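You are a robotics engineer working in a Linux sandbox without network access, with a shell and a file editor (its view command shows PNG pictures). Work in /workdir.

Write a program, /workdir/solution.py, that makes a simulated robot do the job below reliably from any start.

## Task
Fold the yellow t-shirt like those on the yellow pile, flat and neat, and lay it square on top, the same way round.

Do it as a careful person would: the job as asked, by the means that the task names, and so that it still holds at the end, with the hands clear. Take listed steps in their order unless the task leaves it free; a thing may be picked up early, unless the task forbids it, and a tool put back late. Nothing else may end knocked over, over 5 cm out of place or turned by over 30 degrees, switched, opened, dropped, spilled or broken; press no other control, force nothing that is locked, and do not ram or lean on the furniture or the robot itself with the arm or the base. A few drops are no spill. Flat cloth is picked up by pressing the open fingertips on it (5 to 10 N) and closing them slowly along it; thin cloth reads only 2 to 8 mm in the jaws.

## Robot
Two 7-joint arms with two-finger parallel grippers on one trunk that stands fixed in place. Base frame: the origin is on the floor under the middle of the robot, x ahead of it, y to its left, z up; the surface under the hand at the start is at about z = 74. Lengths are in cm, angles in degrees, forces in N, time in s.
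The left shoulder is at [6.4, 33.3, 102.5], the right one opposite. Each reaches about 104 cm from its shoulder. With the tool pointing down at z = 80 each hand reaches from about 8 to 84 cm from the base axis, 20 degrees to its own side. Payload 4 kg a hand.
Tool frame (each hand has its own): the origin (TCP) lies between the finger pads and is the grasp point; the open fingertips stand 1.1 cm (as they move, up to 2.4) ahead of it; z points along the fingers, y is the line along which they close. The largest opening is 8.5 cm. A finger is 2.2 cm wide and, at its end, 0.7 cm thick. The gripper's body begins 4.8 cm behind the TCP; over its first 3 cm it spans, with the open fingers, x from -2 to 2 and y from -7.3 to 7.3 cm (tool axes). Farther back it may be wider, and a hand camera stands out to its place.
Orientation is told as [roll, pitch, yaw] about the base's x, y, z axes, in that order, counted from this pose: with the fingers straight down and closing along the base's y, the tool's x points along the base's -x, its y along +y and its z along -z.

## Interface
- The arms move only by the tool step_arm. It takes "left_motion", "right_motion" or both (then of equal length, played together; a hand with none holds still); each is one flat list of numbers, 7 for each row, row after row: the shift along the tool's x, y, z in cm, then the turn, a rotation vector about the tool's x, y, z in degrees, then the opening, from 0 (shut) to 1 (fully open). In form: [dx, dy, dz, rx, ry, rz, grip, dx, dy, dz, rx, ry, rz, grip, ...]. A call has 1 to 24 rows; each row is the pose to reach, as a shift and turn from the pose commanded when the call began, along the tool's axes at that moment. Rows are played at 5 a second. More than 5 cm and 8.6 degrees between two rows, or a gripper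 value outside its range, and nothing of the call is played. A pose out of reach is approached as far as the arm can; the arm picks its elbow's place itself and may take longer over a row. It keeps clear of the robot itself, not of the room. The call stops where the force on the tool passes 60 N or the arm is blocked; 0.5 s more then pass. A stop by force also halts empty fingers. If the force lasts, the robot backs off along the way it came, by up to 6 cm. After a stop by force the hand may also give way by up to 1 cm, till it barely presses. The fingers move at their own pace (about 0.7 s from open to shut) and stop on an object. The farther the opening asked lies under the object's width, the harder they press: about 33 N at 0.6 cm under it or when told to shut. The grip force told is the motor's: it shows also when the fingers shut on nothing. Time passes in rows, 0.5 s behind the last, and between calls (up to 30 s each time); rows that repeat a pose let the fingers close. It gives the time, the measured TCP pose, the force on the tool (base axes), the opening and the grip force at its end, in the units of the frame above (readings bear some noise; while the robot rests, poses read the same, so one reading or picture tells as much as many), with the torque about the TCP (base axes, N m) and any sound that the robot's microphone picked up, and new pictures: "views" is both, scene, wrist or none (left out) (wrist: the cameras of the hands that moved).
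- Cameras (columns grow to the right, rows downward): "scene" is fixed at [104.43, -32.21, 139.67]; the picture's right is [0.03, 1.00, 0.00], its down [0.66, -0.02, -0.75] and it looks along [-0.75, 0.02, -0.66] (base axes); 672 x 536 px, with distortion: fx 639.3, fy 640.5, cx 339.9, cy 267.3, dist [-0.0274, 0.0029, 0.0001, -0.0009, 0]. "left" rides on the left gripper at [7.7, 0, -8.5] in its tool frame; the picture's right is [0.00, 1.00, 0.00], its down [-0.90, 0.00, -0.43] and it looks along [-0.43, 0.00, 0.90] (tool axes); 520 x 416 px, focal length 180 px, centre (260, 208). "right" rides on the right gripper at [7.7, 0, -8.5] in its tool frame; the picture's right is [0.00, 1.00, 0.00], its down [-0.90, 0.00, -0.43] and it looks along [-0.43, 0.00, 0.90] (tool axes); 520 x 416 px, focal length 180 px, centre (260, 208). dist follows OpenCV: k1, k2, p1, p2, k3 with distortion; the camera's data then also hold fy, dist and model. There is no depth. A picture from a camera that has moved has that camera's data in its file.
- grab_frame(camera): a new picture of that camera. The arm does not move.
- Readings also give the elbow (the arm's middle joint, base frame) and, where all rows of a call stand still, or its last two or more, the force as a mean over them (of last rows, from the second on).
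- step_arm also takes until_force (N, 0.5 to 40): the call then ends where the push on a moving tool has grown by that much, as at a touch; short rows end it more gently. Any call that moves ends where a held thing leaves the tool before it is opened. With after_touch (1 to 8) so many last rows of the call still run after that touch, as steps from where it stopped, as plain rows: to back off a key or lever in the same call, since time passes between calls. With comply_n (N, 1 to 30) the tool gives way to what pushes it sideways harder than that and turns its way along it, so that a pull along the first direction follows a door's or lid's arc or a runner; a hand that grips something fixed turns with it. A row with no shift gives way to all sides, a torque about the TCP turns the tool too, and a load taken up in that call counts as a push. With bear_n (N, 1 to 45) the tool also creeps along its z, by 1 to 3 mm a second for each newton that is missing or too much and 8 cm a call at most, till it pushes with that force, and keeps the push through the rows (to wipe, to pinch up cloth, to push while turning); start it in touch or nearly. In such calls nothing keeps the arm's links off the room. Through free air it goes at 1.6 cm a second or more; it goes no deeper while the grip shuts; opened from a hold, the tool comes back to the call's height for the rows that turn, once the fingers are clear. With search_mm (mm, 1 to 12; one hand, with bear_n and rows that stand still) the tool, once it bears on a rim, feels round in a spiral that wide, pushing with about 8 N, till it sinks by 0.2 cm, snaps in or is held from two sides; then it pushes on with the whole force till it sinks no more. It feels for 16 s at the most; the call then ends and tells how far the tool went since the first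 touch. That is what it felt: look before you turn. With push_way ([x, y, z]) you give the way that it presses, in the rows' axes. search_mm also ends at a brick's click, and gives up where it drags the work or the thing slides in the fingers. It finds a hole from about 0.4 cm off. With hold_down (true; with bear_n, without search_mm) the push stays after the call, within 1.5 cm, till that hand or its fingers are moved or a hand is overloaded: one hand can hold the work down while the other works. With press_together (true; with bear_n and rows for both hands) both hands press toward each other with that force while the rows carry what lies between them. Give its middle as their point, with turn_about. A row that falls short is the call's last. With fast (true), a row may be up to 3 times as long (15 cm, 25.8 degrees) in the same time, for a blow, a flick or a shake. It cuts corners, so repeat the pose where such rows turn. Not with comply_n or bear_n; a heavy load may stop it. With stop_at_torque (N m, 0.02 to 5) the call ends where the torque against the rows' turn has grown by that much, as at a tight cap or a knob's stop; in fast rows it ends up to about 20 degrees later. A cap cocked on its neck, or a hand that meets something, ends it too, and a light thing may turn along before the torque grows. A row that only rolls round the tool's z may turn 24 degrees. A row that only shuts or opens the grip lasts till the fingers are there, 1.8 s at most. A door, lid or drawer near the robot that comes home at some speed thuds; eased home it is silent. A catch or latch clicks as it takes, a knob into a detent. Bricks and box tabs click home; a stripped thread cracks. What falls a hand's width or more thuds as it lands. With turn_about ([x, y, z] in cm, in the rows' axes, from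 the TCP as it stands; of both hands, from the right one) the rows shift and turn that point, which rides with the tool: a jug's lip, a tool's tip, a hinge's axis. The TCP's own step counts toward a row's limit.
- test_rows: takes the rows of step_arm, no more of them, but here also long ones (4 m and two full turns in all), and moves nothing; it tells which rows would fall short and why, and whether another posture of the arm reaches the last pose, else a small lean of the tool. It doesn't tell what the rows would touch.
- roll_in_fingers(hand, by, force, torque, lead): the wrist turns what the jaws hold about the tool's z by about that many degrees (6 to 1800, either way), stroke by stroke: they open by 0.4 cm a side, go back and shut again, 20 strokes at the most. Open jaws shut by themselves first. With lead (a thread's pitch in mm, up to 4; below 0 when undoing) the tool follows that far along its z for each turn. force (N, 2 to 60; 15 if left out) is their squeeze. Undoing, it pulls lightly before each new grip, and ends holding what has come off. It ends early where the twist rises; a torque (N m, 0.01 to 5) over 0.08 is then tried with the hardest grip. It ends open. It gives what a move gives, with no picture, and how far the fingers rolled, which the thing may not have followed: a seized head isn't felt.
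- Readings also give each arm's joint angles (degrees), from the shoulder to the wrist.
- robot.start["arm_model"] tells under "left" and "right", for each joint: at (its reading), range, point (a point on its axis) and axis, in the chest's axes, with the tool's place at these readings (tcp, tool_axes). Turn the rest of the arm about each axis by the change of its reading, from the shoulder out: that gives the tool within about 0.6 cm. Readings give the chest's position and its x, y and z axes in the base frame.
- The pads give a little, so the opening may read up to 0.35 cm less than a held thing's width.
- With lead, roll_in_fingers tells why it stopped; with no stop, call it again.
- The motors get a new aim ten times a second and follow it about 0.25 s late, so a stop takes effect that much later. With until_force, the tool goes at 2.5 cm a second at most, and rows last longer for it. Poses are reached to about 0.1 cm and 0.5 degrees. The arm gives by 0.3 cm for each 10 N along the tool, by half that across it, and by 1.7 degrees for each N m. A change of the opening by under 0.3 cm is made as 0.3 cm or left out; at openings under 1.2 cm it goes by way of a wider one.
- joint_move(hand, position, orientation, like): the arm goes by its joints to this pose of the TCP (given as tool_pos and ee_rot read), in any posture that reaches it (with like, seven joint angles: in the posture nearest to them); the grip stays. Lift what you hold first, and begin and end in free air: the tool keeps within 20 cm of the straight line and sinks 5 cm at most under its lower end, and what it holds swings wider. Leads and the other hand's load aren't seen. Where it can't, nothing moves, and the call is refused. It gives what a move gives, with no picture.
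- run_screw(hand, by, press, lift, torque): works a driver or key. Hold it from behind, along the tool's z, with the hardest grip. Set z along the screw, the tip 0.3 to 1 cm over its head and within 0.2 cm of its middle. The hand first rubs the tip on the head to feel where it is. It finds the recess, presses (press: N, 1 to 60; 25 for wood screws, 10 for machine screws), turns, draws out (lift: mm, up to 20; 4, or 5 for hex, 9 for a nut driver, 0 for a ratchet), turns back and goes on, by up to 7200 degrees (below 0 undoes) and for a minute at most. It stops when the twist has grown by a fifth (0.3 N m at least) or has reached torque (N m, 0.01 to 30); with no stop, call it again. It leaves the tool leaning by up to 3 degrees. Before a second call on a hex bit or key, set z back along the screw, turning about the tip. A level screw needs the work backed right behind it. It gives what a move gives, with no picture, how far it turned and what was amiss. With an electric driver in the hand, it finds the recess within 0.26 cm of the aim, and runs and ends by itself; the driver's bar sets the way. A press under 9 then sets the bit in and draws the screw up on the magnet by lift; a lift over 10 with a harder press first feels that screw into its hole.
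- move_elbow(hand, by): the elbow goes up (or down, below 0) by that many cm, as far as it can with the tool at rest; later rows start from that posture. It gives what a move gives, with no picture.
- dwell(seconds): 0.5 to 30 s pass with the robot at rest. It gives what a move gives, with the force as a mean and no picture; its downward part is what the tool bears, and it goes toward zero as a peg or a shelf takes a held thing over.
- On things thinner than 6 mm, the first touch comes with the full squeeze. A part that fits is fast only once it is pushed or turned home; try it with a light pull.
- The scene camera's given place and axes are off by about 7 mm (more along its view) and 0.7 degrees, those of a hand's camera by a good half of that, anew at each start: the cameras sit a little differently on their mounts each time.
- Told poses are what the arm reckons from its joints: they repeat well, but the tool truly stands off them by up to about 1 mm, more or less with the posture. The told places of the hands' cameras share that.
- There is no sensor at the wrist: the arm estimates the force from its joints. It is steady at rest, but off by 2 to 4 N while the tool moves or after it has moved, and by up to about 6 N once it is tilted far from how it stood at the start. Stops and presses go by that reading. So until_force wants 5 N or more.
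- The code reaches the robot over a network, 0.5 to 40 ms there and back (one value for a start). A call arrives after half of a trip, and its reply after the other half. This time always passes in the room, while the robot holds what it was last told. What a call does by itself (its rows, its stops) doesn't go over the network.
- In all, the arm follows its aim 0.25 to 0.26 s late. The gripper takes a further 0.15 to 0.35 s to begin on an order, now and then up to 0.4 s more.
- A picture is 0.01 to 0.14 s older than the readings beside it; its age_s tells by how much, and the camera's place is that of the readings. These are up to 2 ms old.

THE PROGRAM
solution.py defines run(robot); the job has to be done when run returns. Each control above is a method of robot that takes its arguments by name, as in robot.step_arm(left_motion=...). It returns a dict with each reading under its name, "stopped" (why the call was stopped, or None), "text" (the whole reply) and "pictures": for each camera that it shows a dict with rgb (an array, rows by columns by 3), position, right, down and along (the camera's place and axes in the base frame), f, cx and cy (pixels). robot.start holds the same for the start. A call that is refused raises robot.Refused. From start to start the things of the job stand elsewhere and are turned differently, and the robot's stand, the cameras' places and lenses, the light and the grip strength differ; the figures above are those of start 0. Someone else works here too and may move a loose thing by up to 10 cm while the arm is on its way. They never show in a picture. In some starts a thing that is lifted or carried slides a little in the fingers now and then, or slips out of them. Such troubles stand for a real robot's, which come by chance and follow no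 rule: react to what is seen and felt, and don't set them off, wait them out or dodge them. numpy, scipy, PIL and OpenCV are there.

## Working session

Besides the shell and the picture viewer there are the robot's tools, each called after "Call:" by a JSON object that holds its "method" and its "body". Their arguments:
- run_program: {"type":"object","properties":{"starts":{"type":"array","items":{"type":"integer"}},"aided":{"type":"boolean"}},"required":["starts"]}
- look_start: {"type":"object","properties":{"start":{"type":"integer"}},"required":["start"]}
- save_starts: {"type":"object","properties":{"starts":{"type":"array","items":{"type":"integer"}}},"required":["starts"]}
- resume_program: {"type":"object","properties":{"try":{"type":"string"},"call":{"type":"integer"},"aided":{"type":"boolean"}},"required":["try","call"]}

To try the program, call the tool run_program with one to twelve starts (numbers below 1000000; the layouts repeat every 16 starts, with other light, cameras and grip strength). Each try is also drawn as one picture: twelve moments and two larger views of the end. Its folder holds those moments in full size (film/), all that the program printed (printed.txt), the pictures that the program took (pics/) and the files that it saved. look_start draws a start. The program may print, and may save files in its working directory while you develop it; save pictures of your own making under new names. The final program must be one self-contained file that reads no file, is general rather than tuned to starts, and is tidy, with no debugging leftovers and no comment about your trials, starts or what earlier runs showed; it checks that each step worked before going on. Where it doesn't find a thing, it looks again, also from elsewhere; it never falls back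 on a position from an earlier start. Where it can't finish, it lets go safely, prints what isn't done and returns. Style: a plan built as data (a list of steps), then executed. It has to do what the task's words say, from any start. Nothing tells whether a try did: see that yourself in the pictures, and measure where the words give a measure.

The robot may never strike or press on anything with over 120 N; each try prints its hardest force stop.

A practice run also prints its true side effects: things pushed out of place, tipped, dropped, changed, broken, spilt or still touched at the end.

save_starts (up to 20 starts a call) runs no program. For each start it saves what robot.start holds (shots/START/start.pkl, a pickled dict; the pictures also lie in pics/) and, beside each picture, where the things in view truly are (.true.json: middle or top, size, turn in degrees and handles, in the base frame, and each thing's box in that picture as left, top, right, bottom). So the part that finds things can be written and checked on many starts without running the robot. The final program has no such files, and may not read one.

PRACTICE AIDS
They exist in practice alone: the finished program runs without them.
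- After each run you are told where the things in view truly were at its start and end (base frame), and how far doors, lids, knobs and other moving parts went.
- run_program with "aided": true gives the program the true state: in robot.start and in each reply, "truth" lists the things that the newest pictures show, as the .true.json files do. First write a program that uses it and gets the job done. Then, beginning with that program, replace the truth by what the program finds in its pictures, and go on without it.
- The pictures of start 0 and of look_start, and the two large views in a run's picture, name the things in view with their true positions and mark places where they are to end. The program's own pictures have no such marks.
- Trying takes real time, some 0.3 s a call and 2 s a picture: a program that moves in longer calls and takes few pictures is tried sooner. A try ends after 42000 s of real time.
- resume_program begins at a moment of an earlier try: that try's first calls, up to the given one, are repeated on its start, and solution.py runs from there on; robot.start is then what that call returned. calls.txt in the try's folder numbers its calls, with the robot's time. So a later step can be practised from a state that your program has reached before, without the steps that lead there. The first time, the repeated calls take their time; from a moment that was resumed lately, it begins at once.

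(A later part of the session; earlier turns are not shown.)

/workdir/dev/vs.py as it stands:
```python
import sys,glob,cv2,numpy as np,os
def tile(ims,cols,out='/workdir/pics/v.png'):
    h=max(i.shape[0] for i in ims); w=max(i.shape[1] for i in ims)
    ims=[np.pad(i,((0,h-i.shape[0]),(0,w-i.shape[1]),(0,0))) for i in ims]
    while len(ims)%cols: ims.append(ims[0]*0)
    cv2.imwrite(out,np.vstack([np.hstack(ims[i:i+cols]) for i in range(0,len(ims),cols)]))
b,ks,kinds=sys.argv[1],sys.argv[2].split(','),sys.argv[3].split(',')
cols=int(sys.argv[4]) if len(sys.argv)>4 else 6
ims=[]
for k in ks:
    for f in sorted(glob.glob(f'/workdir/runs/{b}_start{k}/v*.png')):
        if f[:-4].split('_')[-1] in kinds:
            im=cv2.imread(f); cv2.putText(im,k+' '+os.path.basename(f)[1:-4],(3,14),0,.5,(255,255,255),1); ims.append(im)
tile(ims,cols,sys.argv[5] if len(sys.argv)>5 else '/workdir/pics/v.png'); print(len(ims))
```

View /workdir/pics/v.png

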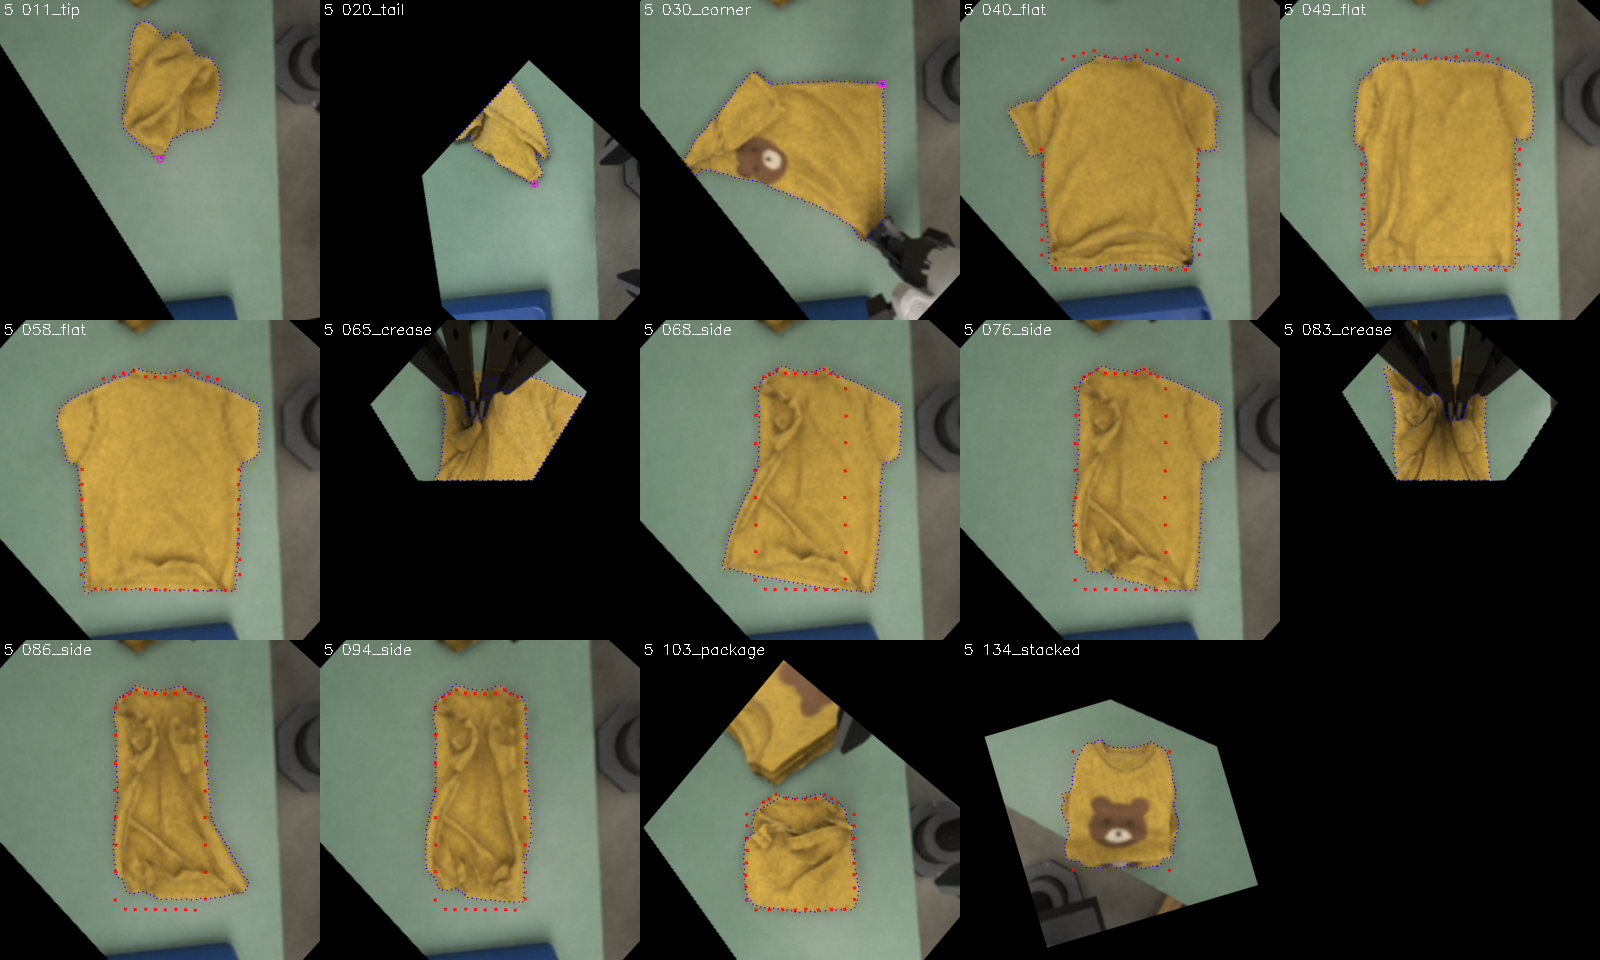

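```bash
cd /workdir; python3 dev/vs.py 006 8,10,14,3,1 flat,side,package,stacked 8 pics/v.png; python3 - <<'EOF'
import cv2
im=cv2.imread('/workdir/pics/v.png'); cv2.imwrite('/workdir/pics/v.png',cv2.resize(im,None,fx=.75,fy=.75,interpolation=cv2.INTER_AREA))
EOF
for k in 8 10; do cut -c1-230 runs/006_start$k/log.txt | grep -v "^   truth\|^    [lr]:\|^==" | sed 's/np.float64//g'; done
```

```text
48
start 8 {'bear': 0, 'taut': 1, 'lays': 3, 'least': 0, 'shift': 0, 'small': 2.5, 'sweep': 0.8, 'half': -1, 'margin': 0.5, 'wide': 3.5, 'final': 2.5, 'first': -1}
   pile candidates [([59.5, -22.5], [18.1, 22.1], (0.21))]
[9] t=12.1 pile [70.7, -22.4] 0.1 expected [70.6, -22.6] size [17.8, 21.8] misfit 0.23 top 6.3 truth [([70.5, -21.8, 79.2], -1.0), ([71.6, -22.0, 77.1], 0.0), ([70.9, -21.7, 75.0], -3.0)]
   PLACES spot [33.9, 44.9] up -175 cost 11.8; pile [56.1, 19.4] to [71.1, 17.5] own [15.1, -1.8] cost 1.8 reach 100; early 0.0 late 21.7
   push [15.1, -1.8] from [70.7, -9.8] roll 0 lean 10
[14] pushed, blocked False t=28.9 
   SETBACK stopped in row 3 (right hand): the held thing left the tool; the commanded pose is now the measured one
[16] setback t=29.9 
   push [15.1, -1.8] from [70.7, -9.8] roll 0 lean 10
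[23] pushed, blocked False t=50.2 
[27] t=53.8 pile [69.5, -38.9] -1.9 expected [69.0, -37.5] size [17.8, 21.8] misfit 0.23 top 6.3 truth [([69.4, -37.8, 79.2], -3.0), ([70.4, -38.0, 77.1], -1.0), ([69.7, -37.5, 75.0], -3.0)]
   pinch right at [63.0, 31.7, 74.9] touch ((-0.01), 1.1) F 1.3 7.5 width 0.37 t=63.2
   pinch left at [74.8, 3.0, 74.5] touch ((0.16), 1.5) F -0.7 5.3 width 0.6 t=85.7
   diagonal [-4.0, 12.0] turn 10 cost 1.9 span 33.7
[45] laid, turn 69 t=94.3 
   corner [-1.8, 39.5] 28.5
   pinch right at [58.8, -5.6, 74.5] touch ((-0.14), 2.7) F -0.6 5.2 width 0.32 t=106.0
   tauten 27.2 -> 31.5 taut True F [-2.9, -2.7, 0.1] [1.8, 0.5, 3.1]
[57] laid, turn 57 t=119.3 
[60] t=126.9 FLAT 0 flaw 1.51 max 4.4 wrinkles 0.14 sleeves -19.9 20.6 area 1196 face up False at [-1.4, -1.8]
   pinch left at [59.9, 2.2, 75.1] touch ((0.01), -0.8) F -0.1 6.1 width 0.28 t=139.6
   pinch right at [61.3, -11.1, 74.6] touch ((0.0), 1.9) F 0.1 5.2 width 0.39 t=139.6
   tauten 13.5 -> 17.0 taut False F [1.6, -5.4, -2.8] [-1.4, 1.9, 1.1]
[68] laid, turn -1 t=153.2 
[71] t=158.1 FLAT 1 flaw 1.06 max 2.9 wrinkles 0.11 sleeves -15.8 19.2 area 1169 face up False at [0.4, -1.2]
   pinch left at [91.1, 12.0, 75.0] touch ((-0.1), 0.3) F -1.5 3.9 width 0.21 t=170.9
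   pinch right at [94.1, -13.3, 75.0] touch ((-0.06), 1.4) F 0.5 5.9 width 0.37 t=170.9
   tauten 24.3 -> 29.4 taut False F [0.7, -3.5, -1.2] [1.8, 0.8, -0.7]
[79] laid, turn -3 t=183.7 
[82] t=189.8 FLAT 2 flaw 0.56 max 2.1 wrinkles 0.07 sleeves -22.1 19.5 area 1374 face up False at [-0.1, 0.8]
   pinch right at [63.7, -22.0, 74.4] touch ((-0.09), 1.1) F 0.5 9.8 width 0.32 t=197.9
   fold in: y 33.0 edge 21.6 held 17.5 to [-0.5, 33.0]
[88] folded over t=200.4 
   crease excess 1.0
[93] t=205.2 SIDE -1 0 [12.9, 12.4, 11.8, 11.3, 10.7, 9.9, 9.6, 9.3, 8.8, 8.0, 6.4] other [15.5, 16.1, 16.1, 18.0, 18.8, 7.9]
   pinch right at [93.5, -11.5, 75.0] touch ((0.15), -0.1) F -0.6 5.6 width 0.6 t=217.3
   fold in: y 2.5 edge 12.8 held 9.7 to [-6.7, 2.5]
[98] folded over t=219.1 
[101] t=223.5 SIDE -1 1 [8.2, 10.3, 10.8, 10.8, 10.5, 10.2, 9.9, 9.3, 9.0, 8.0, 6.7] other [15.5, 16.3, 16.4, 18.0, 19.1, 7.9]
   pinch right at [61.4, 14.3, 74.4] touch ((-0.06), -0.3) F -0.6 8.8 width 0.6 t=234.8
   fold in: y 32.6 edge 19.3 held 15.4 to [2.6, 32.6]
[107] folded over t=236.9 
   crease excess -1.8
[111] t=240.5 SIDE 1 0 [12.9, 12.5, 11.5, 10.8, 9.9, 8.7, 7.7, 6.7, 6.3, 6.3, 5.3] other [8.6, 11.1, 11.2, 11.1, 10.8, 8.7]
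   pinch right at [91.7, 10.6, 75.2] touch ((0.18), 2.5) F -0.6 6.0 width 0.55 t=251.6
   fold in: y 2.7 edge 12.8 held 9.9 to [6.9, 2.7]
[116] folded over t=253.0 
[119] t=257.0 SIDE 1 1 [8.4, 8.7, 9.5, 9.6, 9.4, 8.7, 8.0, 7.2, 6.8, 6.6, 5.6] other [8.4, 11.3, 11.2, 11.1, 10.8, 8.7]
   strip 19.1 x 42.9 misfit 0.49 max 1.2 at [-0.7, 0.8]
   pinch left at [92.6, 6.2, 75.3] touch ((-0.23), 2.0) F -1.4 4.0 width 0.69 t=268.9
   pinch right at [92.7, -8.5, 75.3] touch ((-0.28), 2.5) F 1.9 6.1 width 0.32 t=268.9
[125] folded over t=273.8 
[128] t=278.8 PACKAGE [22.1, 19.8] misfit 0.23 max 0.5 min -0.9
[131] t=280.8 pile [69.5, -38.7] -2.1 expected [69.5, -38.9] size [17.8, 21.8] misfit 0.19 top 6.3 truth [([69.4, -37.8, 79.2], -3.0), ([70.4, -38.0, 77.1], -1.0), ([69.7, -37.5, 75.0], -3.0)]
   pinch left at [65.6, 2.5, 75.2] touch ((-0.06), 2.9) F 0.4 5.3 width 0.71 t=294.0
   pinch right at [65.3, -12.7, 75.4] touch ((-0.32), 3.2) F 0.0 7.1 width 0.69 t=294.0
   held at [[7.6, 3.8], [-7.6, 4.7]]
[138] hanging t=298.8 
[139] laid, turn 2 t=303.5 
[143] t=308.9 ON PILE x [-11.5, 15.9] y [-11.1, 13.1] half [9.3, 11.5] print [-0.4, -1.7]
[147] t=309.7 pile [70.8, -36.2] 1.3 expected [69.5, -38.7] size [17.8, 21.8] misfit 1.18 top 6.3 truth [([69.4, -37.8, 79.2], -3.0), ([70.4, -38.0, 77.1], -1.0), ([69.7, -37.5, 75.0], -3.0)]
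   push [-13.7, 0.2] from [71.1, -48.8] roll 0 lean 10
[152] pushed, blocked False t=324.6 
[156] t=329.0 pile [70.1, -21.5] 2.2 expected [70.7, -22.4] size [17.8, 21.8] misfit 1.21 top 6.3 truth [([68.7, -21.9, 79.2], 2.0), ([70.4, -38.0, 77.1], -1.0), ([69.7, -37.5, 75.0], -3.0)]
END 329.0 []
start 10 {'bear': 1, 'taut': 1, 'lays': 3, 'least': 0, 'shift': 1.2, 'small': 2.5, 'sweep': 0.8, 'half': 1, 'margin': 0.5, 'wide': 4.5, 'final': 2.5, 'first': -1}
   pile candidates [([57.9, -46.2], [21.2, 22.1], (0.42))]
[9] t=12.5 pile [69.0, -48.7] -14.5 expected [68.6, -49.0] size [19.0, 23.5] misfit 0.33 top 6.14 truth [([67.7, -48.5, 79.2], -15.0), ([68.5, -49.4, 77.1], -14.0), ([68.0, -48.6, 75.0], -16.0)]
   PLACES spot [36.3, 45.5] up -169 cost 6.5; pile [81.3, 18.9] to [62.5, 20.2] own [-18.5, -3.2] cost 1.9 reach 100; early 32.0 late 0.2
   pinch(bear) right at [60.4, 6.4, 74.4] dz -0.05 F 0.6 8.0 width 0.35 t=24.7
   pinch(bear) left at [79.8, -0.3, 74.7] dz 0.00 F -2.1 7.1 width 0.9 t=47.5
   diagonal [-4.0, 15.0] turn -10 cost 1.1 span 39.4
[25] laid, turn 52 t=55.0 
   corner [11.2, 39.2] 27.9
   pinch(bear) right at [57.3, -0.9, 75.1] dz -0.16 F 0.6 9.4 width 0.23 t=71.5
   tauten 24.8 -> 29.8 taut True F [-2.6, -0.5, -0.3] [2.9, 2.5, 0.5]
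[36] laid, turn 79 t=85.3 
[39] t=90.9 FLAT 0 flaw 0.62 max 1.7 wrinkles 0.07 sleeves -22.6 18.6 area 1418 face up False at [-0.4, 0.2]
   pinch(bear) left at [56.3, -2.1, 75.1] dz 0.16 F 0.3 5.5 width 0.16 t=98.1
   pinch(bear) right at [58.2, -18.5, 74.4] dz -0.03 F -0.6 9.1 width 0.43 t=98.1
   tauten 15.7 -> 20.2 taut False F [-1.7, -1.9, 1.3] [-2.4, 5.4, -0.3]
[46] laid, turn 4 t=111.5 
[49] t=117.1 FLAT 1 flaw 0.52 max 2.1 wrinkles 0.18 sleeves -19.5 19.2 area 1329 face up False at [0.4, -1.5]
   pinch(bear) left at [91.9, 9.5, 75.1] dz -0.19 F -0.7 4.9 width 0.16 t=124.3
   pinch(bear) right at [98.0, -16.4, 75.1] dz -0.21 F 0.6 2.7 width 0.2 t=124.3
   tauten 24.6 -> 30.7 taut False F [-0.5, -0.7, 1.2] [-0.2, 2.0, 0.6]
[56] laid, turn -7 t=138.8 
[59] t=145.0 FLAT 2 flaw 0.90 max 2.2 wrinkles 0.02 sleeves -21.9 23.4 area 1579 face up False at [0.2, 2.6]
   pinch(bear) right at [64.4, -27.7, 74.4] dz 0.08 F 0.5 8.0 width 0.55 t=152.4
   fold in: y 32.5 edge 20.5 held 16.6 to [-1.4, 33.7]
[64] folded over t=155.0 
   crease excess 0.1
[68] t=158.4 SIDE -1 0 [10.2, 15.7, 13.6, 11.7, 9.4, 9.0, 8.9, 8.9, 9.0, 9.0, 9.1] other [16.6, 16.7, 17.0, 20.4, 23.7, 12.4]
   pinch(bear) right at [90.2, -19.0, 74.8] dz -0.13 F 1.6 7.2 width 0.39 t=164.0
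   fold in: y 5.6 edge 15.7 held 12.9 to [-5.1, 5.6]
[72] folded over t=165.7 
[75] t=170.9 SIDE -1 1 [4.7, 7.0, 8.0, 8.3, 9.1, 9.2, 9.1, 8.9, 9.0, 9.1, 8.9] other [16.6, 16.7, 17.0, 20.4, 23.7, 12.4]
   pinch(bear) right at [57.2, 11.5, 74.4] dz 0.05 F -0.6 7.4 width 0.31 t=176.8
   fold in: y 33.1 edge 23.8 held 20.1 to [-2.1, 34.3]
[80] folded over t=179.9 
   crease excess 2.8
[85] t=185.8 SIDE 1 0 [1.9, 13.0, 17.7, 16.5, 11.4, 7.5, 6.7, 5.6, 4.8, 4.1, 3.6] other [4.7, 8.9, 11.4, 13.3, 15.8, 17.1]
   pinch(bear) right at [79.6, 10.2, 74.9] dz -0.11 F 2.0 2.6 width 0.0 t=191.2
   pinch(bear) right at [79.7, 9.5, 74.9] dz -0.12 F -0.7 9.2 width 0.0 t=197.9
   pinch(bear) right at [79.8, 8.8, 74.9] dz -0.14 F -0.8 11.6 width 0.12 t=204.5
   fold in: y 11.3 edge 18.3 held 14.2 to [3.8, 11.3]
[95] folded over t=206.4 
[98] t=210.1 SIDE 1 1 [1.4, 14.3, 16.3, 14.5, 11.3, 8.0, 7.1, 6.3, 5.3, 4.4, 3.6] other [6.2, 9.5, 11.4, 13.3, 15.5, 16.8]
   pinch(bear) right at [82.0, 8.6, 74.9] dz 0.34 F 0.4 0.7 width 0.0 t=216.6
   pinch(bear) right at [82.1, 7.9, 74.9] dz -0.09 F 0.4 8.7 width 0.23 t=222.6
   fold in: y 9.1 edge 16.3 held 12.9 to [5.1, 9.1]
[105] folded over t=224.3 
[108] t=227.9 SIDE 1 2 [-0.1, 7.7, 9.6, 9.9, 9.1, 7.6, 7.0, 6.4, 5.7, 4.6, 3.7] other [7.0, 10.3, 11.6, 13.3, 15.5, 16.8]
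   strip 20.1 x 43.6 misfit 0.41 max 0.9 at [1.6, 3.6]
   pinch(bear) left at [50.7, -10.8, 75.3] dz 0.34 F 1.8 3.2 width 0.2 t=237.3
   pinch(bear) right at [55.5, -25.3, 74.6] dz -0.16 F 1.1 9.7 width 0.55 t=237.3
   pinch(bear) left at [51.3, -10.6, 75.3] dz -0.20 F 0.6 7.0 width 0.35 t=242.6
[116] folded over t=247.7 
[119] t=253.5 PACKAGE [22.9, 23.1] misfit 0.64 max 2.0 min -1.6
[122] t=255.9 pile [69.0, -48.7] -14.4 expected [69.0, -48.7] size [19.0, 23.5] misfit 0.12 top 6.14 truth [([67.7, -48.5, 79.2], -15.0), ([68.5, -49.4, 77.1], -14.0), ([68.0, -48.6, 75.0], -16.0)]
   push [-18.5, -3.2] from [65.7, -61.5] roll 0 lean 10
[127] pushed, blocked False t=273.3 
[131] t=276.6 pile [70.8, -30.3] -13.3 expected [70.5, -30.1] size [19.0, 23.5] misfit 0.12 top 6.14 truth [([69.5, -30.4, 79.2], -14.0), ([70.4, -31.4, 77.1], -13.0), ([69.9, -30.9, 75.0], -15.0)]
   pinch(bear) left at [72.3, -1.8, 75.6] dz -0.33 F 1.7 4.5 width 0.74 t=285.3
   pinch(bear) right at [77.3, -16.2, 75.3] dz -0.28 F 0.6 8.2 width 0.9 t=285.3
   held at [[-6.2, 5.6], [8.1, 4.5]]
[137] hanging t=288.7 
[138] laid, turn -36 t=291.8 
[142] t=297.8 ON PILE x [-10.5, 14.0] y [-12.8, 12.1] half [9.9, 12.3] print [0.8, -5.4]
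[146] t=298.6 pile [71.5, -30.4] -5.8 expected [70.8, -30.3] size [19.0, 23.5] misfit 0.91 top 6.14 truth [([68.8, -30.4, 79.2], -17.0), ([70.4, -31.4, 77.1], -13.0), ([69.7, -30.9, 75.0], -15.0)]
   push [18.5, -0.6] from [72.8, -17.2] roll 0 lean 10
[151] pushed, blocked False t=315.1 
[155] t=319.2 pile [69.9, -48.1] -6.5 expected [69.0, -48.9] size [19.0, 23.5] misfit 0.95 top 6.14 truth [([67.1, -48.0, 79.2], -19.0), ([70.4, -31.4, 77.1], -13.0), ([68.0, -48.1, 75.0], -18.0)]
END 319.2 []
```

View /workdir/pics/v.png

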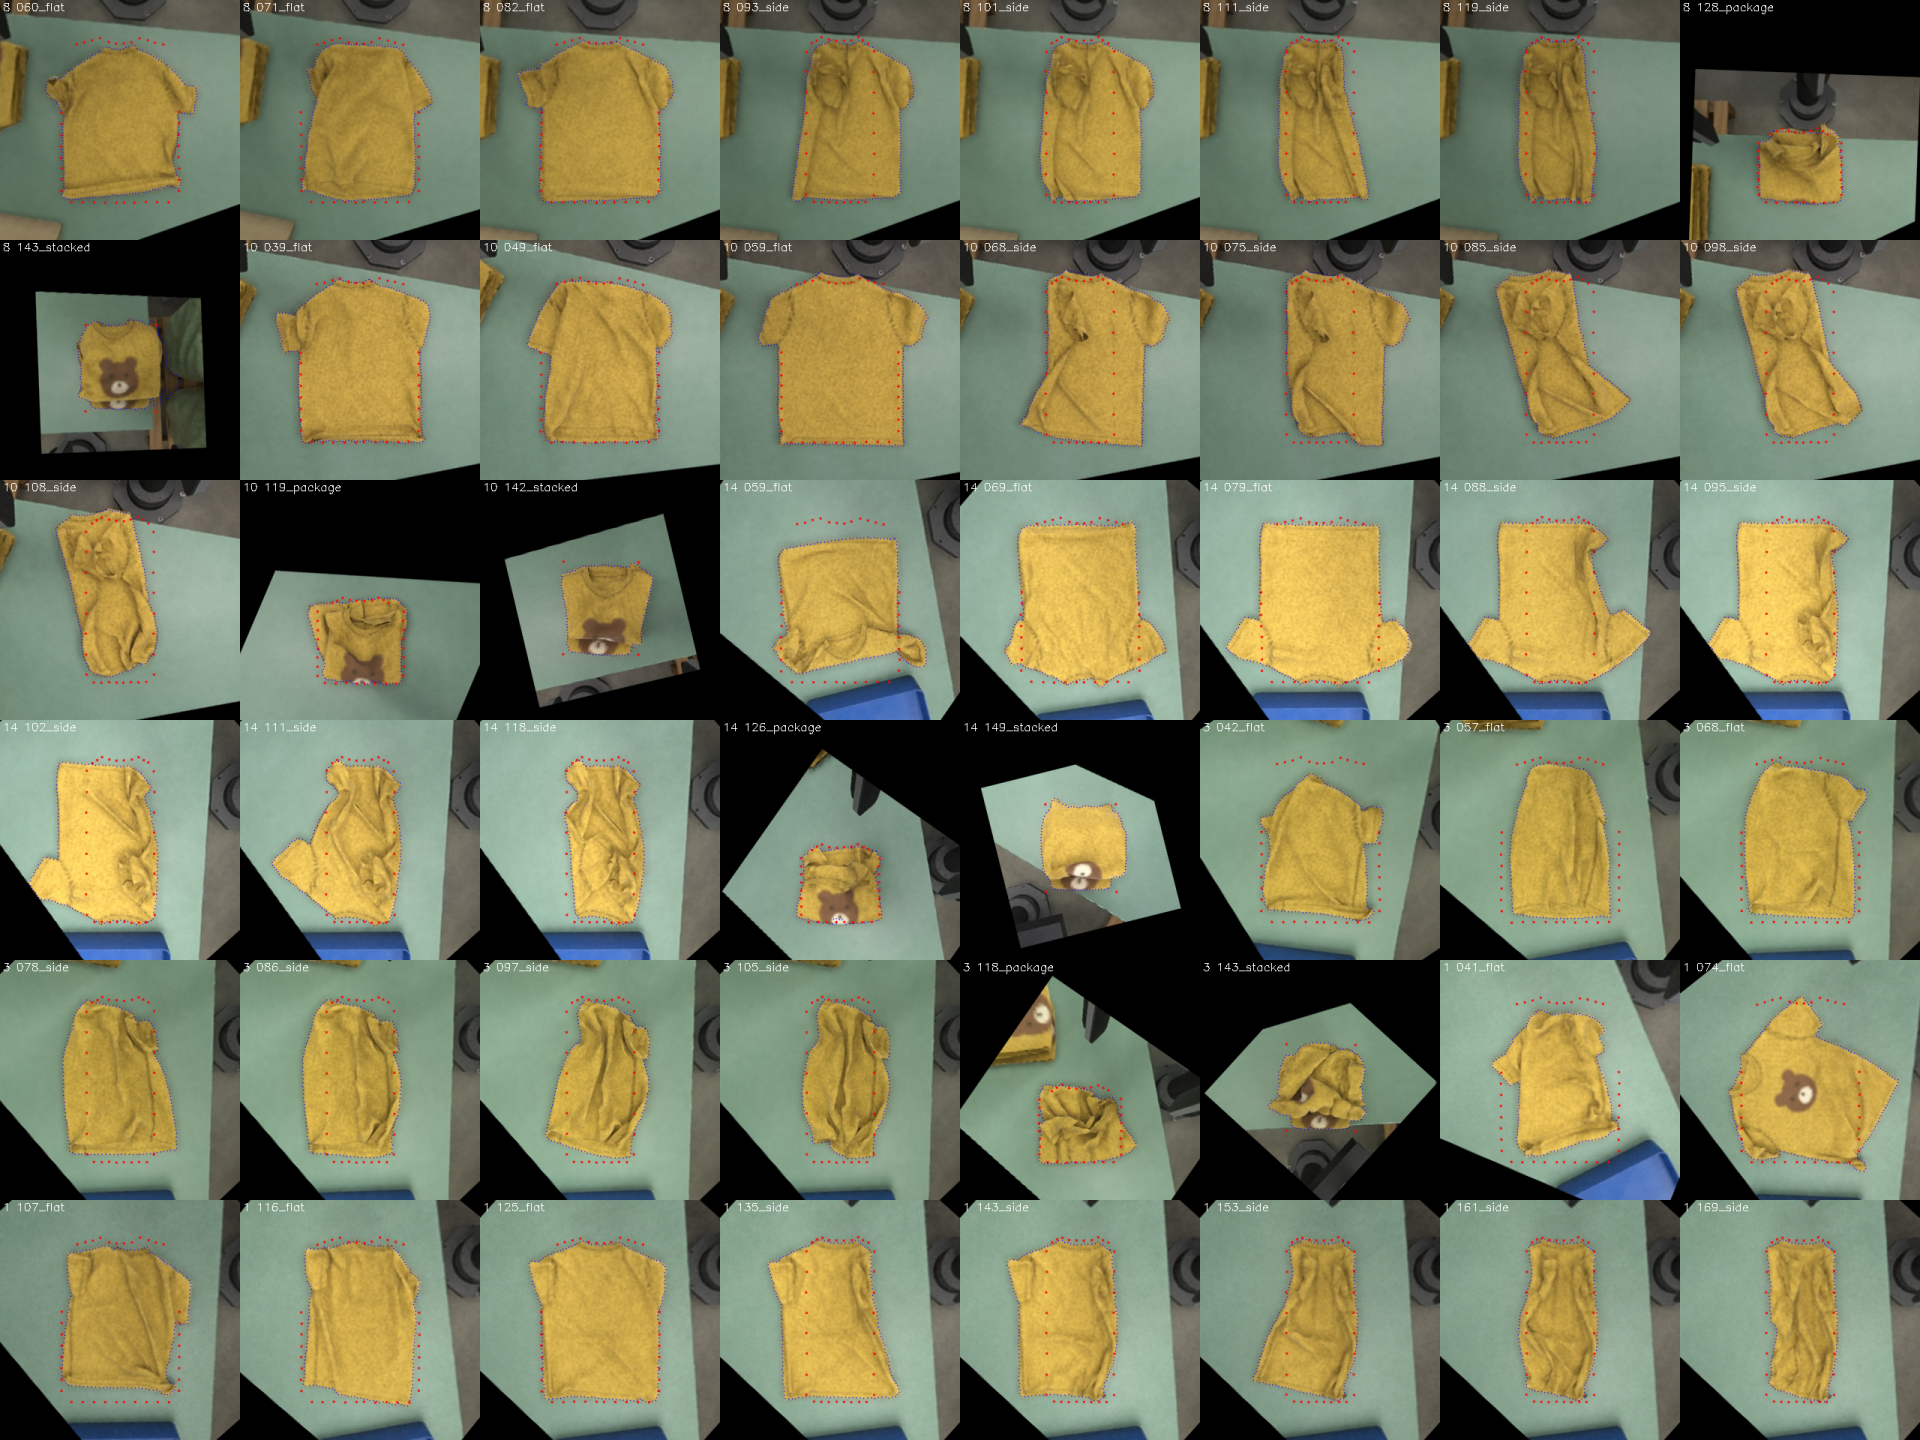

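```bash
cd /workdir; python3 dev/vs.py 006 1,2,3,7,11,12,13 tail,corner,flat 10 pics/v.png; python3 - <<'EOF'
import cv2
im=cv2.imread('/workdir/pics/v.png'); cv2.imwrite('/workdir/pics/v.png',cv2.resize(im,None,fx=.62,fy=.62,interpolation=cv2.INTER_AREA))
EOF
for k in 1 2 7 11 12 13 14 4; do echo "--- $k $(head -1 runs/006_start$k/log.txt | cut -c1-32)"; cut -c1-200 runs/006_start$k/log.txt | grep "pinch\|FLAT\|SETBACK\|tauten\|diagonal\|fold in one" | sed 's/np.float64//g; s/ at \[[^]]*\]//; s/touch ([^t]*) F/F/; s/cost [0-9.]*//; s/ t=[0-9.]*//' | sed '/fold in one/,$d' | cut -c1-110 | tr -s ' ' | tr '\n' ';' | sed 's/pinch(bear)/p/g; s/pinch/p/g; s/width/w/g; s/right/R/g; s/left/L/g; s/stopped in row//g; s/the held thing[^;]*;[^;]*;/SLIP;/g'; echo; done
```

```text
56
--- 1 start 1 {'bear': 0, 'taut': 0, '
 p R F 1.0 7.1 w 0.25; p L F -0.4 5.8 w 0.47; diagonal [-10.0, 18.0] turn -20 span 40.7; p R F -1.0 9.2 w 0.47;[41] FLAT 0 flaw 3.30 max 6.7 wrinkles 0.27 sleeves -18.2 15.6 area 883 face up False; SETBACK the shirt lies tangled; p R F 0.8 7.2 w 0.43; p L F 0.0 5.6 w 0.31; diagonal [-10.0, 18.0] turn -20 span 42.1; p R F 1.4 10.8 w 0.43;[74] FLAT 0 flaw 2.52 max 7.6 wrinkles 0.12 sleeves -19.2 26.0 area 1289 face up True; SETBACK the shirt lies face up; p R F 0.9 8.0 w 0.19; p L F -1.3 3.7 w 0.19; diagonal [-10.0, 18.0] turn -20 span 42.2; p R F 1.3 9.2 w 0.28;[107] FLAT 0 flaw 2.05 max 4.5 wrinkles 0.19 sleeves -15.7 18.8 area 1103 face up False; p L F -1.0 1.1 w 0.31; p R F 0.4 7.1 w 0.4;[116] FLAT 1 flaw 1.24 max 4.5 wrinkles 0.14 sleeves -15.3 15.8 area 1146 face up False; p L F 1.3 6.8 w 0.4; p R F 1.3 3.9 w 0.25;[125] FLAT 2 flaw 0.61 max 2.2 wrinkles 0.05 sleeves -18.9 17.5 area 1297 face up False;
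--- 2 start 2 {'bear': 1, 'taut': 0, '
 p R dz 0.19 F 0.1 8.5 w 0.27; p L dz -0.10 F 0.2 8.4 w 0.42; diagonal [-10.0, 18.0] turn -20 span 40.6; p R dz -0.21 F -0.6 9.1 w 0.3;[38] FLAT 0 flaw 2.24 max 5.2 wrinkles 0.19 sleeves -14.9 15.7 area 1019 face up False; p L dz -0.11 F -0.3 7.7 w 0.23; p R dz -0.12 F 1.5 7.9 w 0.15; SETBACK  3 (R hand): SLIP; p R dz 0.02 F -1.5 7.4 w 0.27; p L dz -0.14 F -0.4 8.7 w 0.27; diagonal [-10.0, 18.0] turn -20 span 42.3; p R dz -0.08 F -2.3 8.9 w 0.23;[72] FLAT 0 flaw 3.08 max 6.4 wrinkles 0.18 sleeves -15.5 16.2 area 938 face up False; p L dz -0.12 F 0.9 7.6 w 0.23; p R dz -0.20 F 0.0 8.2 w 0.27;[80] FLAT 1 flaw 2.97 max 7.8 wrinkles 0.10 sleeves -14.2 13.9 area 911 face up False; SETBACK the shirt lies tangled;
--- 7 start 7 {'bear': 1, 'taut': 0, '
 p R dz 0.17 F -0.2 6.8 w 0.23; p L dz -0.02 F 3.2 9.0 w 0.27; diagonal [-7.0, 18.0] turn -20 span 40.4; p R dz -0.03 F 0.6 8.7 w 0.23;[37] FLAT 0 flaw 2.63 max 5.1 wrinkles 0.20 sleeves -17.8 15.9 area 998 face up False; p L dz 0.13 F 2.0 5.1 w 0.34; p R dz -0.05 F 0.6 8.1 w 0.3;[45] FLAT 1 flaw 2.78 max 6.2 wrinkles 0.25 sleeves -14.3 12.3 area 918 face up False; SETBACK the shirt lies tangled; p R dz 0.15 F -1.2 7.4 w 0.23; p L dz -0.05 F 2.3 10.2 w 0.3; diagonal [-7.0, 18.0] turn -20 span 38.6; p R dz -0.04 F 0.3 8.6 w 0.23;[75] FLAT 0 flaw 2.39 max 6.0 wrinkles 0.17 sleeves -18.5 18.0 area 1151 face up False; p L dz 0.04 F 3.4 3.7 w 0.0; p R dz -0.06 F 0.3 8.5 w 0.27; p L dz -0.07 F 2.6 4.7 w 0.0; p L dz -0.09 F 1.9 8.4 w 0.0; SETBACK the fingers found no hold; p R dz -0.11 F -1.0 7.6 w 0.3; p L dz -0.11 F 0.5 8.0 w 0.3; diagonal [-7.0, 18.0] turn -20 span 46.2; p R dz -0.05 F 0.5 7.5 w 0.3;[114] FLAT 0 flaw 2.10 max 5.7 wrinkles 0.19 sleeves -18.7 19.7 area 1107 face up False; p L dz 0.32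 F 2.8 2.6 w 0.0; p R dz -0.05 F -0.2 8.6 w 0.3; p L dz 0.03 F 2.5 4.1 w 0.0; p L dz -0.04 F 3.8 5.3 w 0.0; SETBACK the fingers found no hold;
--- 11 start 11 {'bear': 0, 'taut': 0, 
 p R F -0.2 6.2 w 0.48; p L F 1.6 7.8 w 0.48; diagonal [-10.0, 18.0] turn -20 span 41.1; p R F -0.3 8.7 w 0.56; SETBACK  6 (L hand): SLIP; p R F 1.0 8.2 w 0.6; p L F -0.2 7.5 w 0.48; diagonal [-10.0, 18.0] turn -20 span 45.4; p R F 0.2 6.5 w 0.52;[75] FLAT 0 flaw 2.35 max 6.9 wrinkles 0.26 sleeves -19.5 21.5 area 1101 face up False; p L F -2.1 3.8 w 0.41; p R F 1.3 6.9 w 0.36;[84] FLAT 1 flaw 1.55 max 4.5 wrinkles 0.32 sleeves -15.2 15.1 area 1034 face up True; SETBACK the shirt lies face up;
--- 12 start 12 {'bear': 1, 'taut': 0, 
 p R dz 0.17 F 1.3 6.8 w 0.15; p L dz -0.11 F -0.3 8.6 w 0.35; diagonal [-7.0, 15.0] turn -20 span 42.3; p R dz 0.13 F 1.0 8.4 w 0.09; SETBACK  10 (R hand): SLIP; p R dz -0.09 F 2.5 8.1 w 0.0; p R dz -0.04 F 0.0 11.5 w 0.29; p L dz -0.15 F -1.0 8.5 w 0.24; diagonal [-7.0, 15.0] turn -20 span 41.3; p R dz 0.10 F 1.3 7.7 w 0.35;[68] FLAT 0 flaw 3.12 max 8.6 wrinkles 0.47 sleeves -19.8 18.0 area 933 face up False; p L dz -0.06 F -1.1 2.7 w 0.77; p R dz -0.08 F 1.8 4.1 w 0.48;[77] FLAT 1 flaw 4.01 max 9.5 wrinkles 0.58 sleeves -10.3 13.5 area 684 face up False; SETBACK the shirt lies tangled; p R dz 0.04 F 3.3 7.6 w 0.0; p R dz 0.10 F -0.5 10.5 w 0.15; p L dz -0.03 F -0.8 9.0 w 0.24; diagonal [-7.0, 15.0] turn -20 span 43.6; p R dz -0.03 F -0.1 9.1 w 0.2;[110] FLAT 0 flaw 3.10 max 7.3 wrinkles 0.46 sleeves -19.2 19.1 area 1038 face up True; SETBACK the shirt lies face up;
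--- 13 start 13 {'bear': 0, 'taut': 1, 
 p R F 2.9 9.2 w 0.48; p L F 1.0 5.3 w 0.32; diagonal [-10.0, 18.0] turn -20 span 38.0; SETBACK the hem's other corner does not show; p R F 3.0 8.1 w 0.32; p L F 1.8 6.8 w 0.0; p L F 1.3 8.1 w 0.16; diagonal [-10.0, 18.0] turn -20 span 37.9; p R F 3.1 15.3 w 0.19; tauten 15.8 -> 20.9 taut True F [-4.0, -1.4, 0.7] [3.3, 2.1, 1.9];[70] FLAT 0 flaw 3.45 max 6.2 wrinkles 0.24 sleeves -12.1 12.6 area 831 face up False; SETBACK the shirt lies tangled; p R F 2.1 7.3 w 0.4; p L F 1.7 7.1 w 0.19; diagonal [-10.0, 18.0] turn -20 span 41.6; p R F 3.6 10.9 w 0.4; tauten 29.3 -> 32.0 taut False F [-1.9, -1.3, -1.1] [0.0, 1.6, 2.6];[105] FLAT 0 flaw 4.13 max 10.7 wrinkles 0.42 sleeves -15.0 17.9 area 800 face up False; SETBACK the shirt lies tangled;
--- 14 start 14 {'bear': 1, 'taut': 1, 
 p R dz -0.01 F 0.5 8.3 w 0.31; p L dz -0.07 F -0.3 8.7 w 0.87; diagonal [-7.0, 18.0] turn -20 span 38.7; SETBACK  4 (L hand): SLIP; p R dz -0.03 F 0.5 8.1 w 0.28; p L dz -0.00 F -1.1 8.2 w 0.31; diagonal [-7.0, 18.0] turn -20 span 41.9; p R dz -0.04 F -0.3 7.8 w 0.28; tauten 31.2 -> 32.0 taut False F [1.4, -1.0, -0.8] [1.3, 1.1, -1.3];[59] FLAT 0 flaw 3.06 max 7.1 wrinkles 0.21 sleeves -18.0 23.0 area 1079 face up False; p L dz -0.13 F -1.7 7.8 w 0.36; p R dz -0.05 F -1.0 7.8 w 0.39; tauten 18.5 -> 21.8 taut True F [2.5, -2.2, -2.7] [-0.4, 1.0, -1.6];[69] FLAT 1 flaw 1.20 max 4.9 wrinkles 0.06 sleeves -20.1 22.7 area 1372 face up False; p L dz -0.12 F 0.4 7.2 w 0.36; p R dz -0.06 F 2.7 8.5 w 0.36; tauten 32.6 -> 35.9 taut False F [1.6, 0.8, -1.2] [-0.7, -2.5, 0.6];[79] FLAT 2 flaw 1.29 max 5.3 wrinkles 0.03 sleeves -25.0 23.5 area 1476 face up False;
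--- 4 start 4 {'bear': 1, 'taut': 1, '
 p R dz 0.22 F 1.4 8.0 w 0.11; SETBACK  16 (R hand): SLIP; p R dz 0.05 F 1.4 2.9 w 0.0; p R dz -0.77 F 0.7 3.8 w 0.0; p R dz -1.80 F 0.8 1.9 w 0.0; SETBACK the fingers found no hold; p R dz -0.06 F 1.4 3.1 w 0.0; p R dz -0.78 F -0.1 3.6 w 0.0; p R dz -1.85 F 0.8 2.0 w 0.0; SETBACK the fingers found no hold; p R dz 0.01 F 1.4 2.7 w 0.0; p R dz -0.65 F 1.2 3.0 w 0.0; p R dz -1.78 F 0.3 3.1 w 0.0; SETBACK the fingers found no hold; p R dz 0.35 F 1.9 1.4 w 0.0; p R dz -1.16 F 1.3 5.4 w 0.0; p R dz -1.88 F 0.8 3.2 w 0.0; SETBACK the fingers found no hold;
```

View /workdir/pics/v.png

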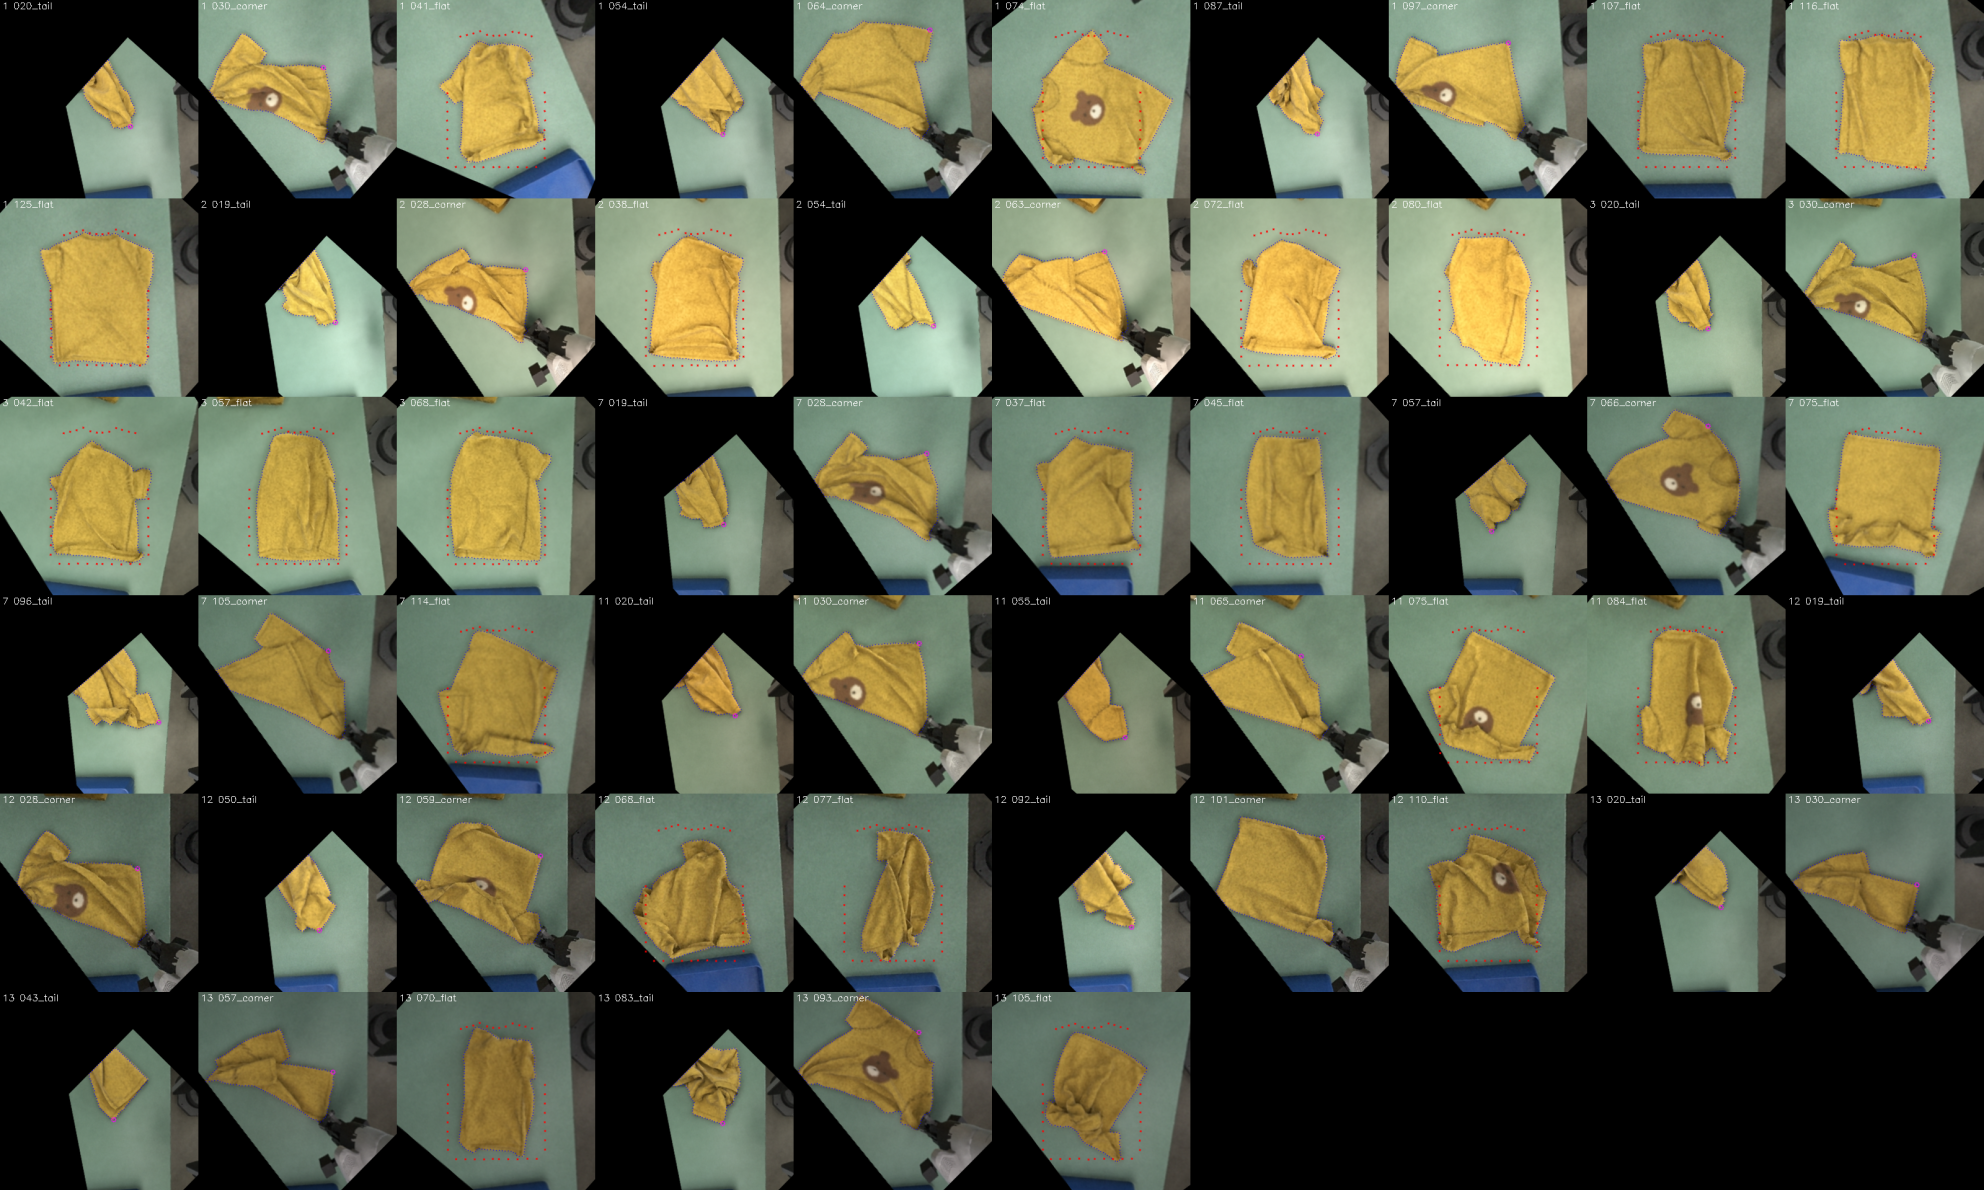

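```bash
cd /workdir
which gcc cc g++ clang tcc rustc go; python3 -c "import numba" ; pip list 2>/dev/null | head -30; ls runs/005_start1 | tr '\n' ' '; grep -n "def \|^PLAN\|^    (" dev/e3.py | head -60
```

```text
calls.txt film film.png log.txt map.png pics printed.txt solution.py 5:def pile_box(p, m=2):
10:    def note(s, r):
15:    def cloth_pixels(s, shot):
21:    def cloth(s, shot, grid, height=0.4):
24:    def survey(s):
39:    def trouble(s, xy, spare=2.5):
42:    def cramped(s, xy):
45:    def place(s, span, side, drop, back, shape, later, keep=1.0):
67:    def pinch(s, spots, axes, w=3.5, rest=0.35, shifts={}, clear=1.2, press=8):
80:    def pinch_sure(s, spots, axes, inward, **kw):
88:    def pinch_one(s, h, xy, inward, **kw):
91:    def pinch_line(s, p, q, w, rest):
101:    def lay(s, A, E, N, span, ramp, rest):
120:    def let_go(s, hands, out, look, height, w=3.0):
132:def edge(grid, mask, x, sign, half=1.0):
137:def key_of(robot):
140:def run(robot):
148:def steps(J, w, rise2, back2, grip):
177:    (A, E, N, _), side = min(plans, key=lambda p: p[0][3])
191:    (A, E, N, _), sg = min(plans, key=lambda p: p[0][3])
198:    def line(x): return [o + x * ex + edge(G, M, x, sn) * ey for sn in (-1, 1)]which: no gcc in (/usr/local/sbin:/usr/local/bin:/usr/sbin:/usr/bin:/sbin:/bin)
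which: no cc in (/usr/local/sbin:/usr/local/bin:/usr/sbin:/usr/bin:/sbin:/bin)
which: no g++ in (/usr/local/sbin:/usr/local/bin:/usr/sbin:/usr/bin:/sbin:/bin)
which: no clang in (/usr/local/sbin:/usr/local/bin:/usr/sbin:/usr/bin:/sbin:/bin)
which: no tcc in (/usr/local/sbin:/usr/local/bin:/usr/sbin:/usr/bin:/sbin:/bin)
which: no rustc in (/usr/local/sbin:/usr/local/bin:/usr/sbin:/usr/bin:/sbin:/bin)
which: no go in (/usr/local/sbin:/usr/local/bin:/usr/sbin:/usr/bin:/sbin:/bin)
Traceback (most recent call last):
  File "<string>", line 1, in <module>
    import numba
ModuleNotFoundError: No module named 'numba'
```

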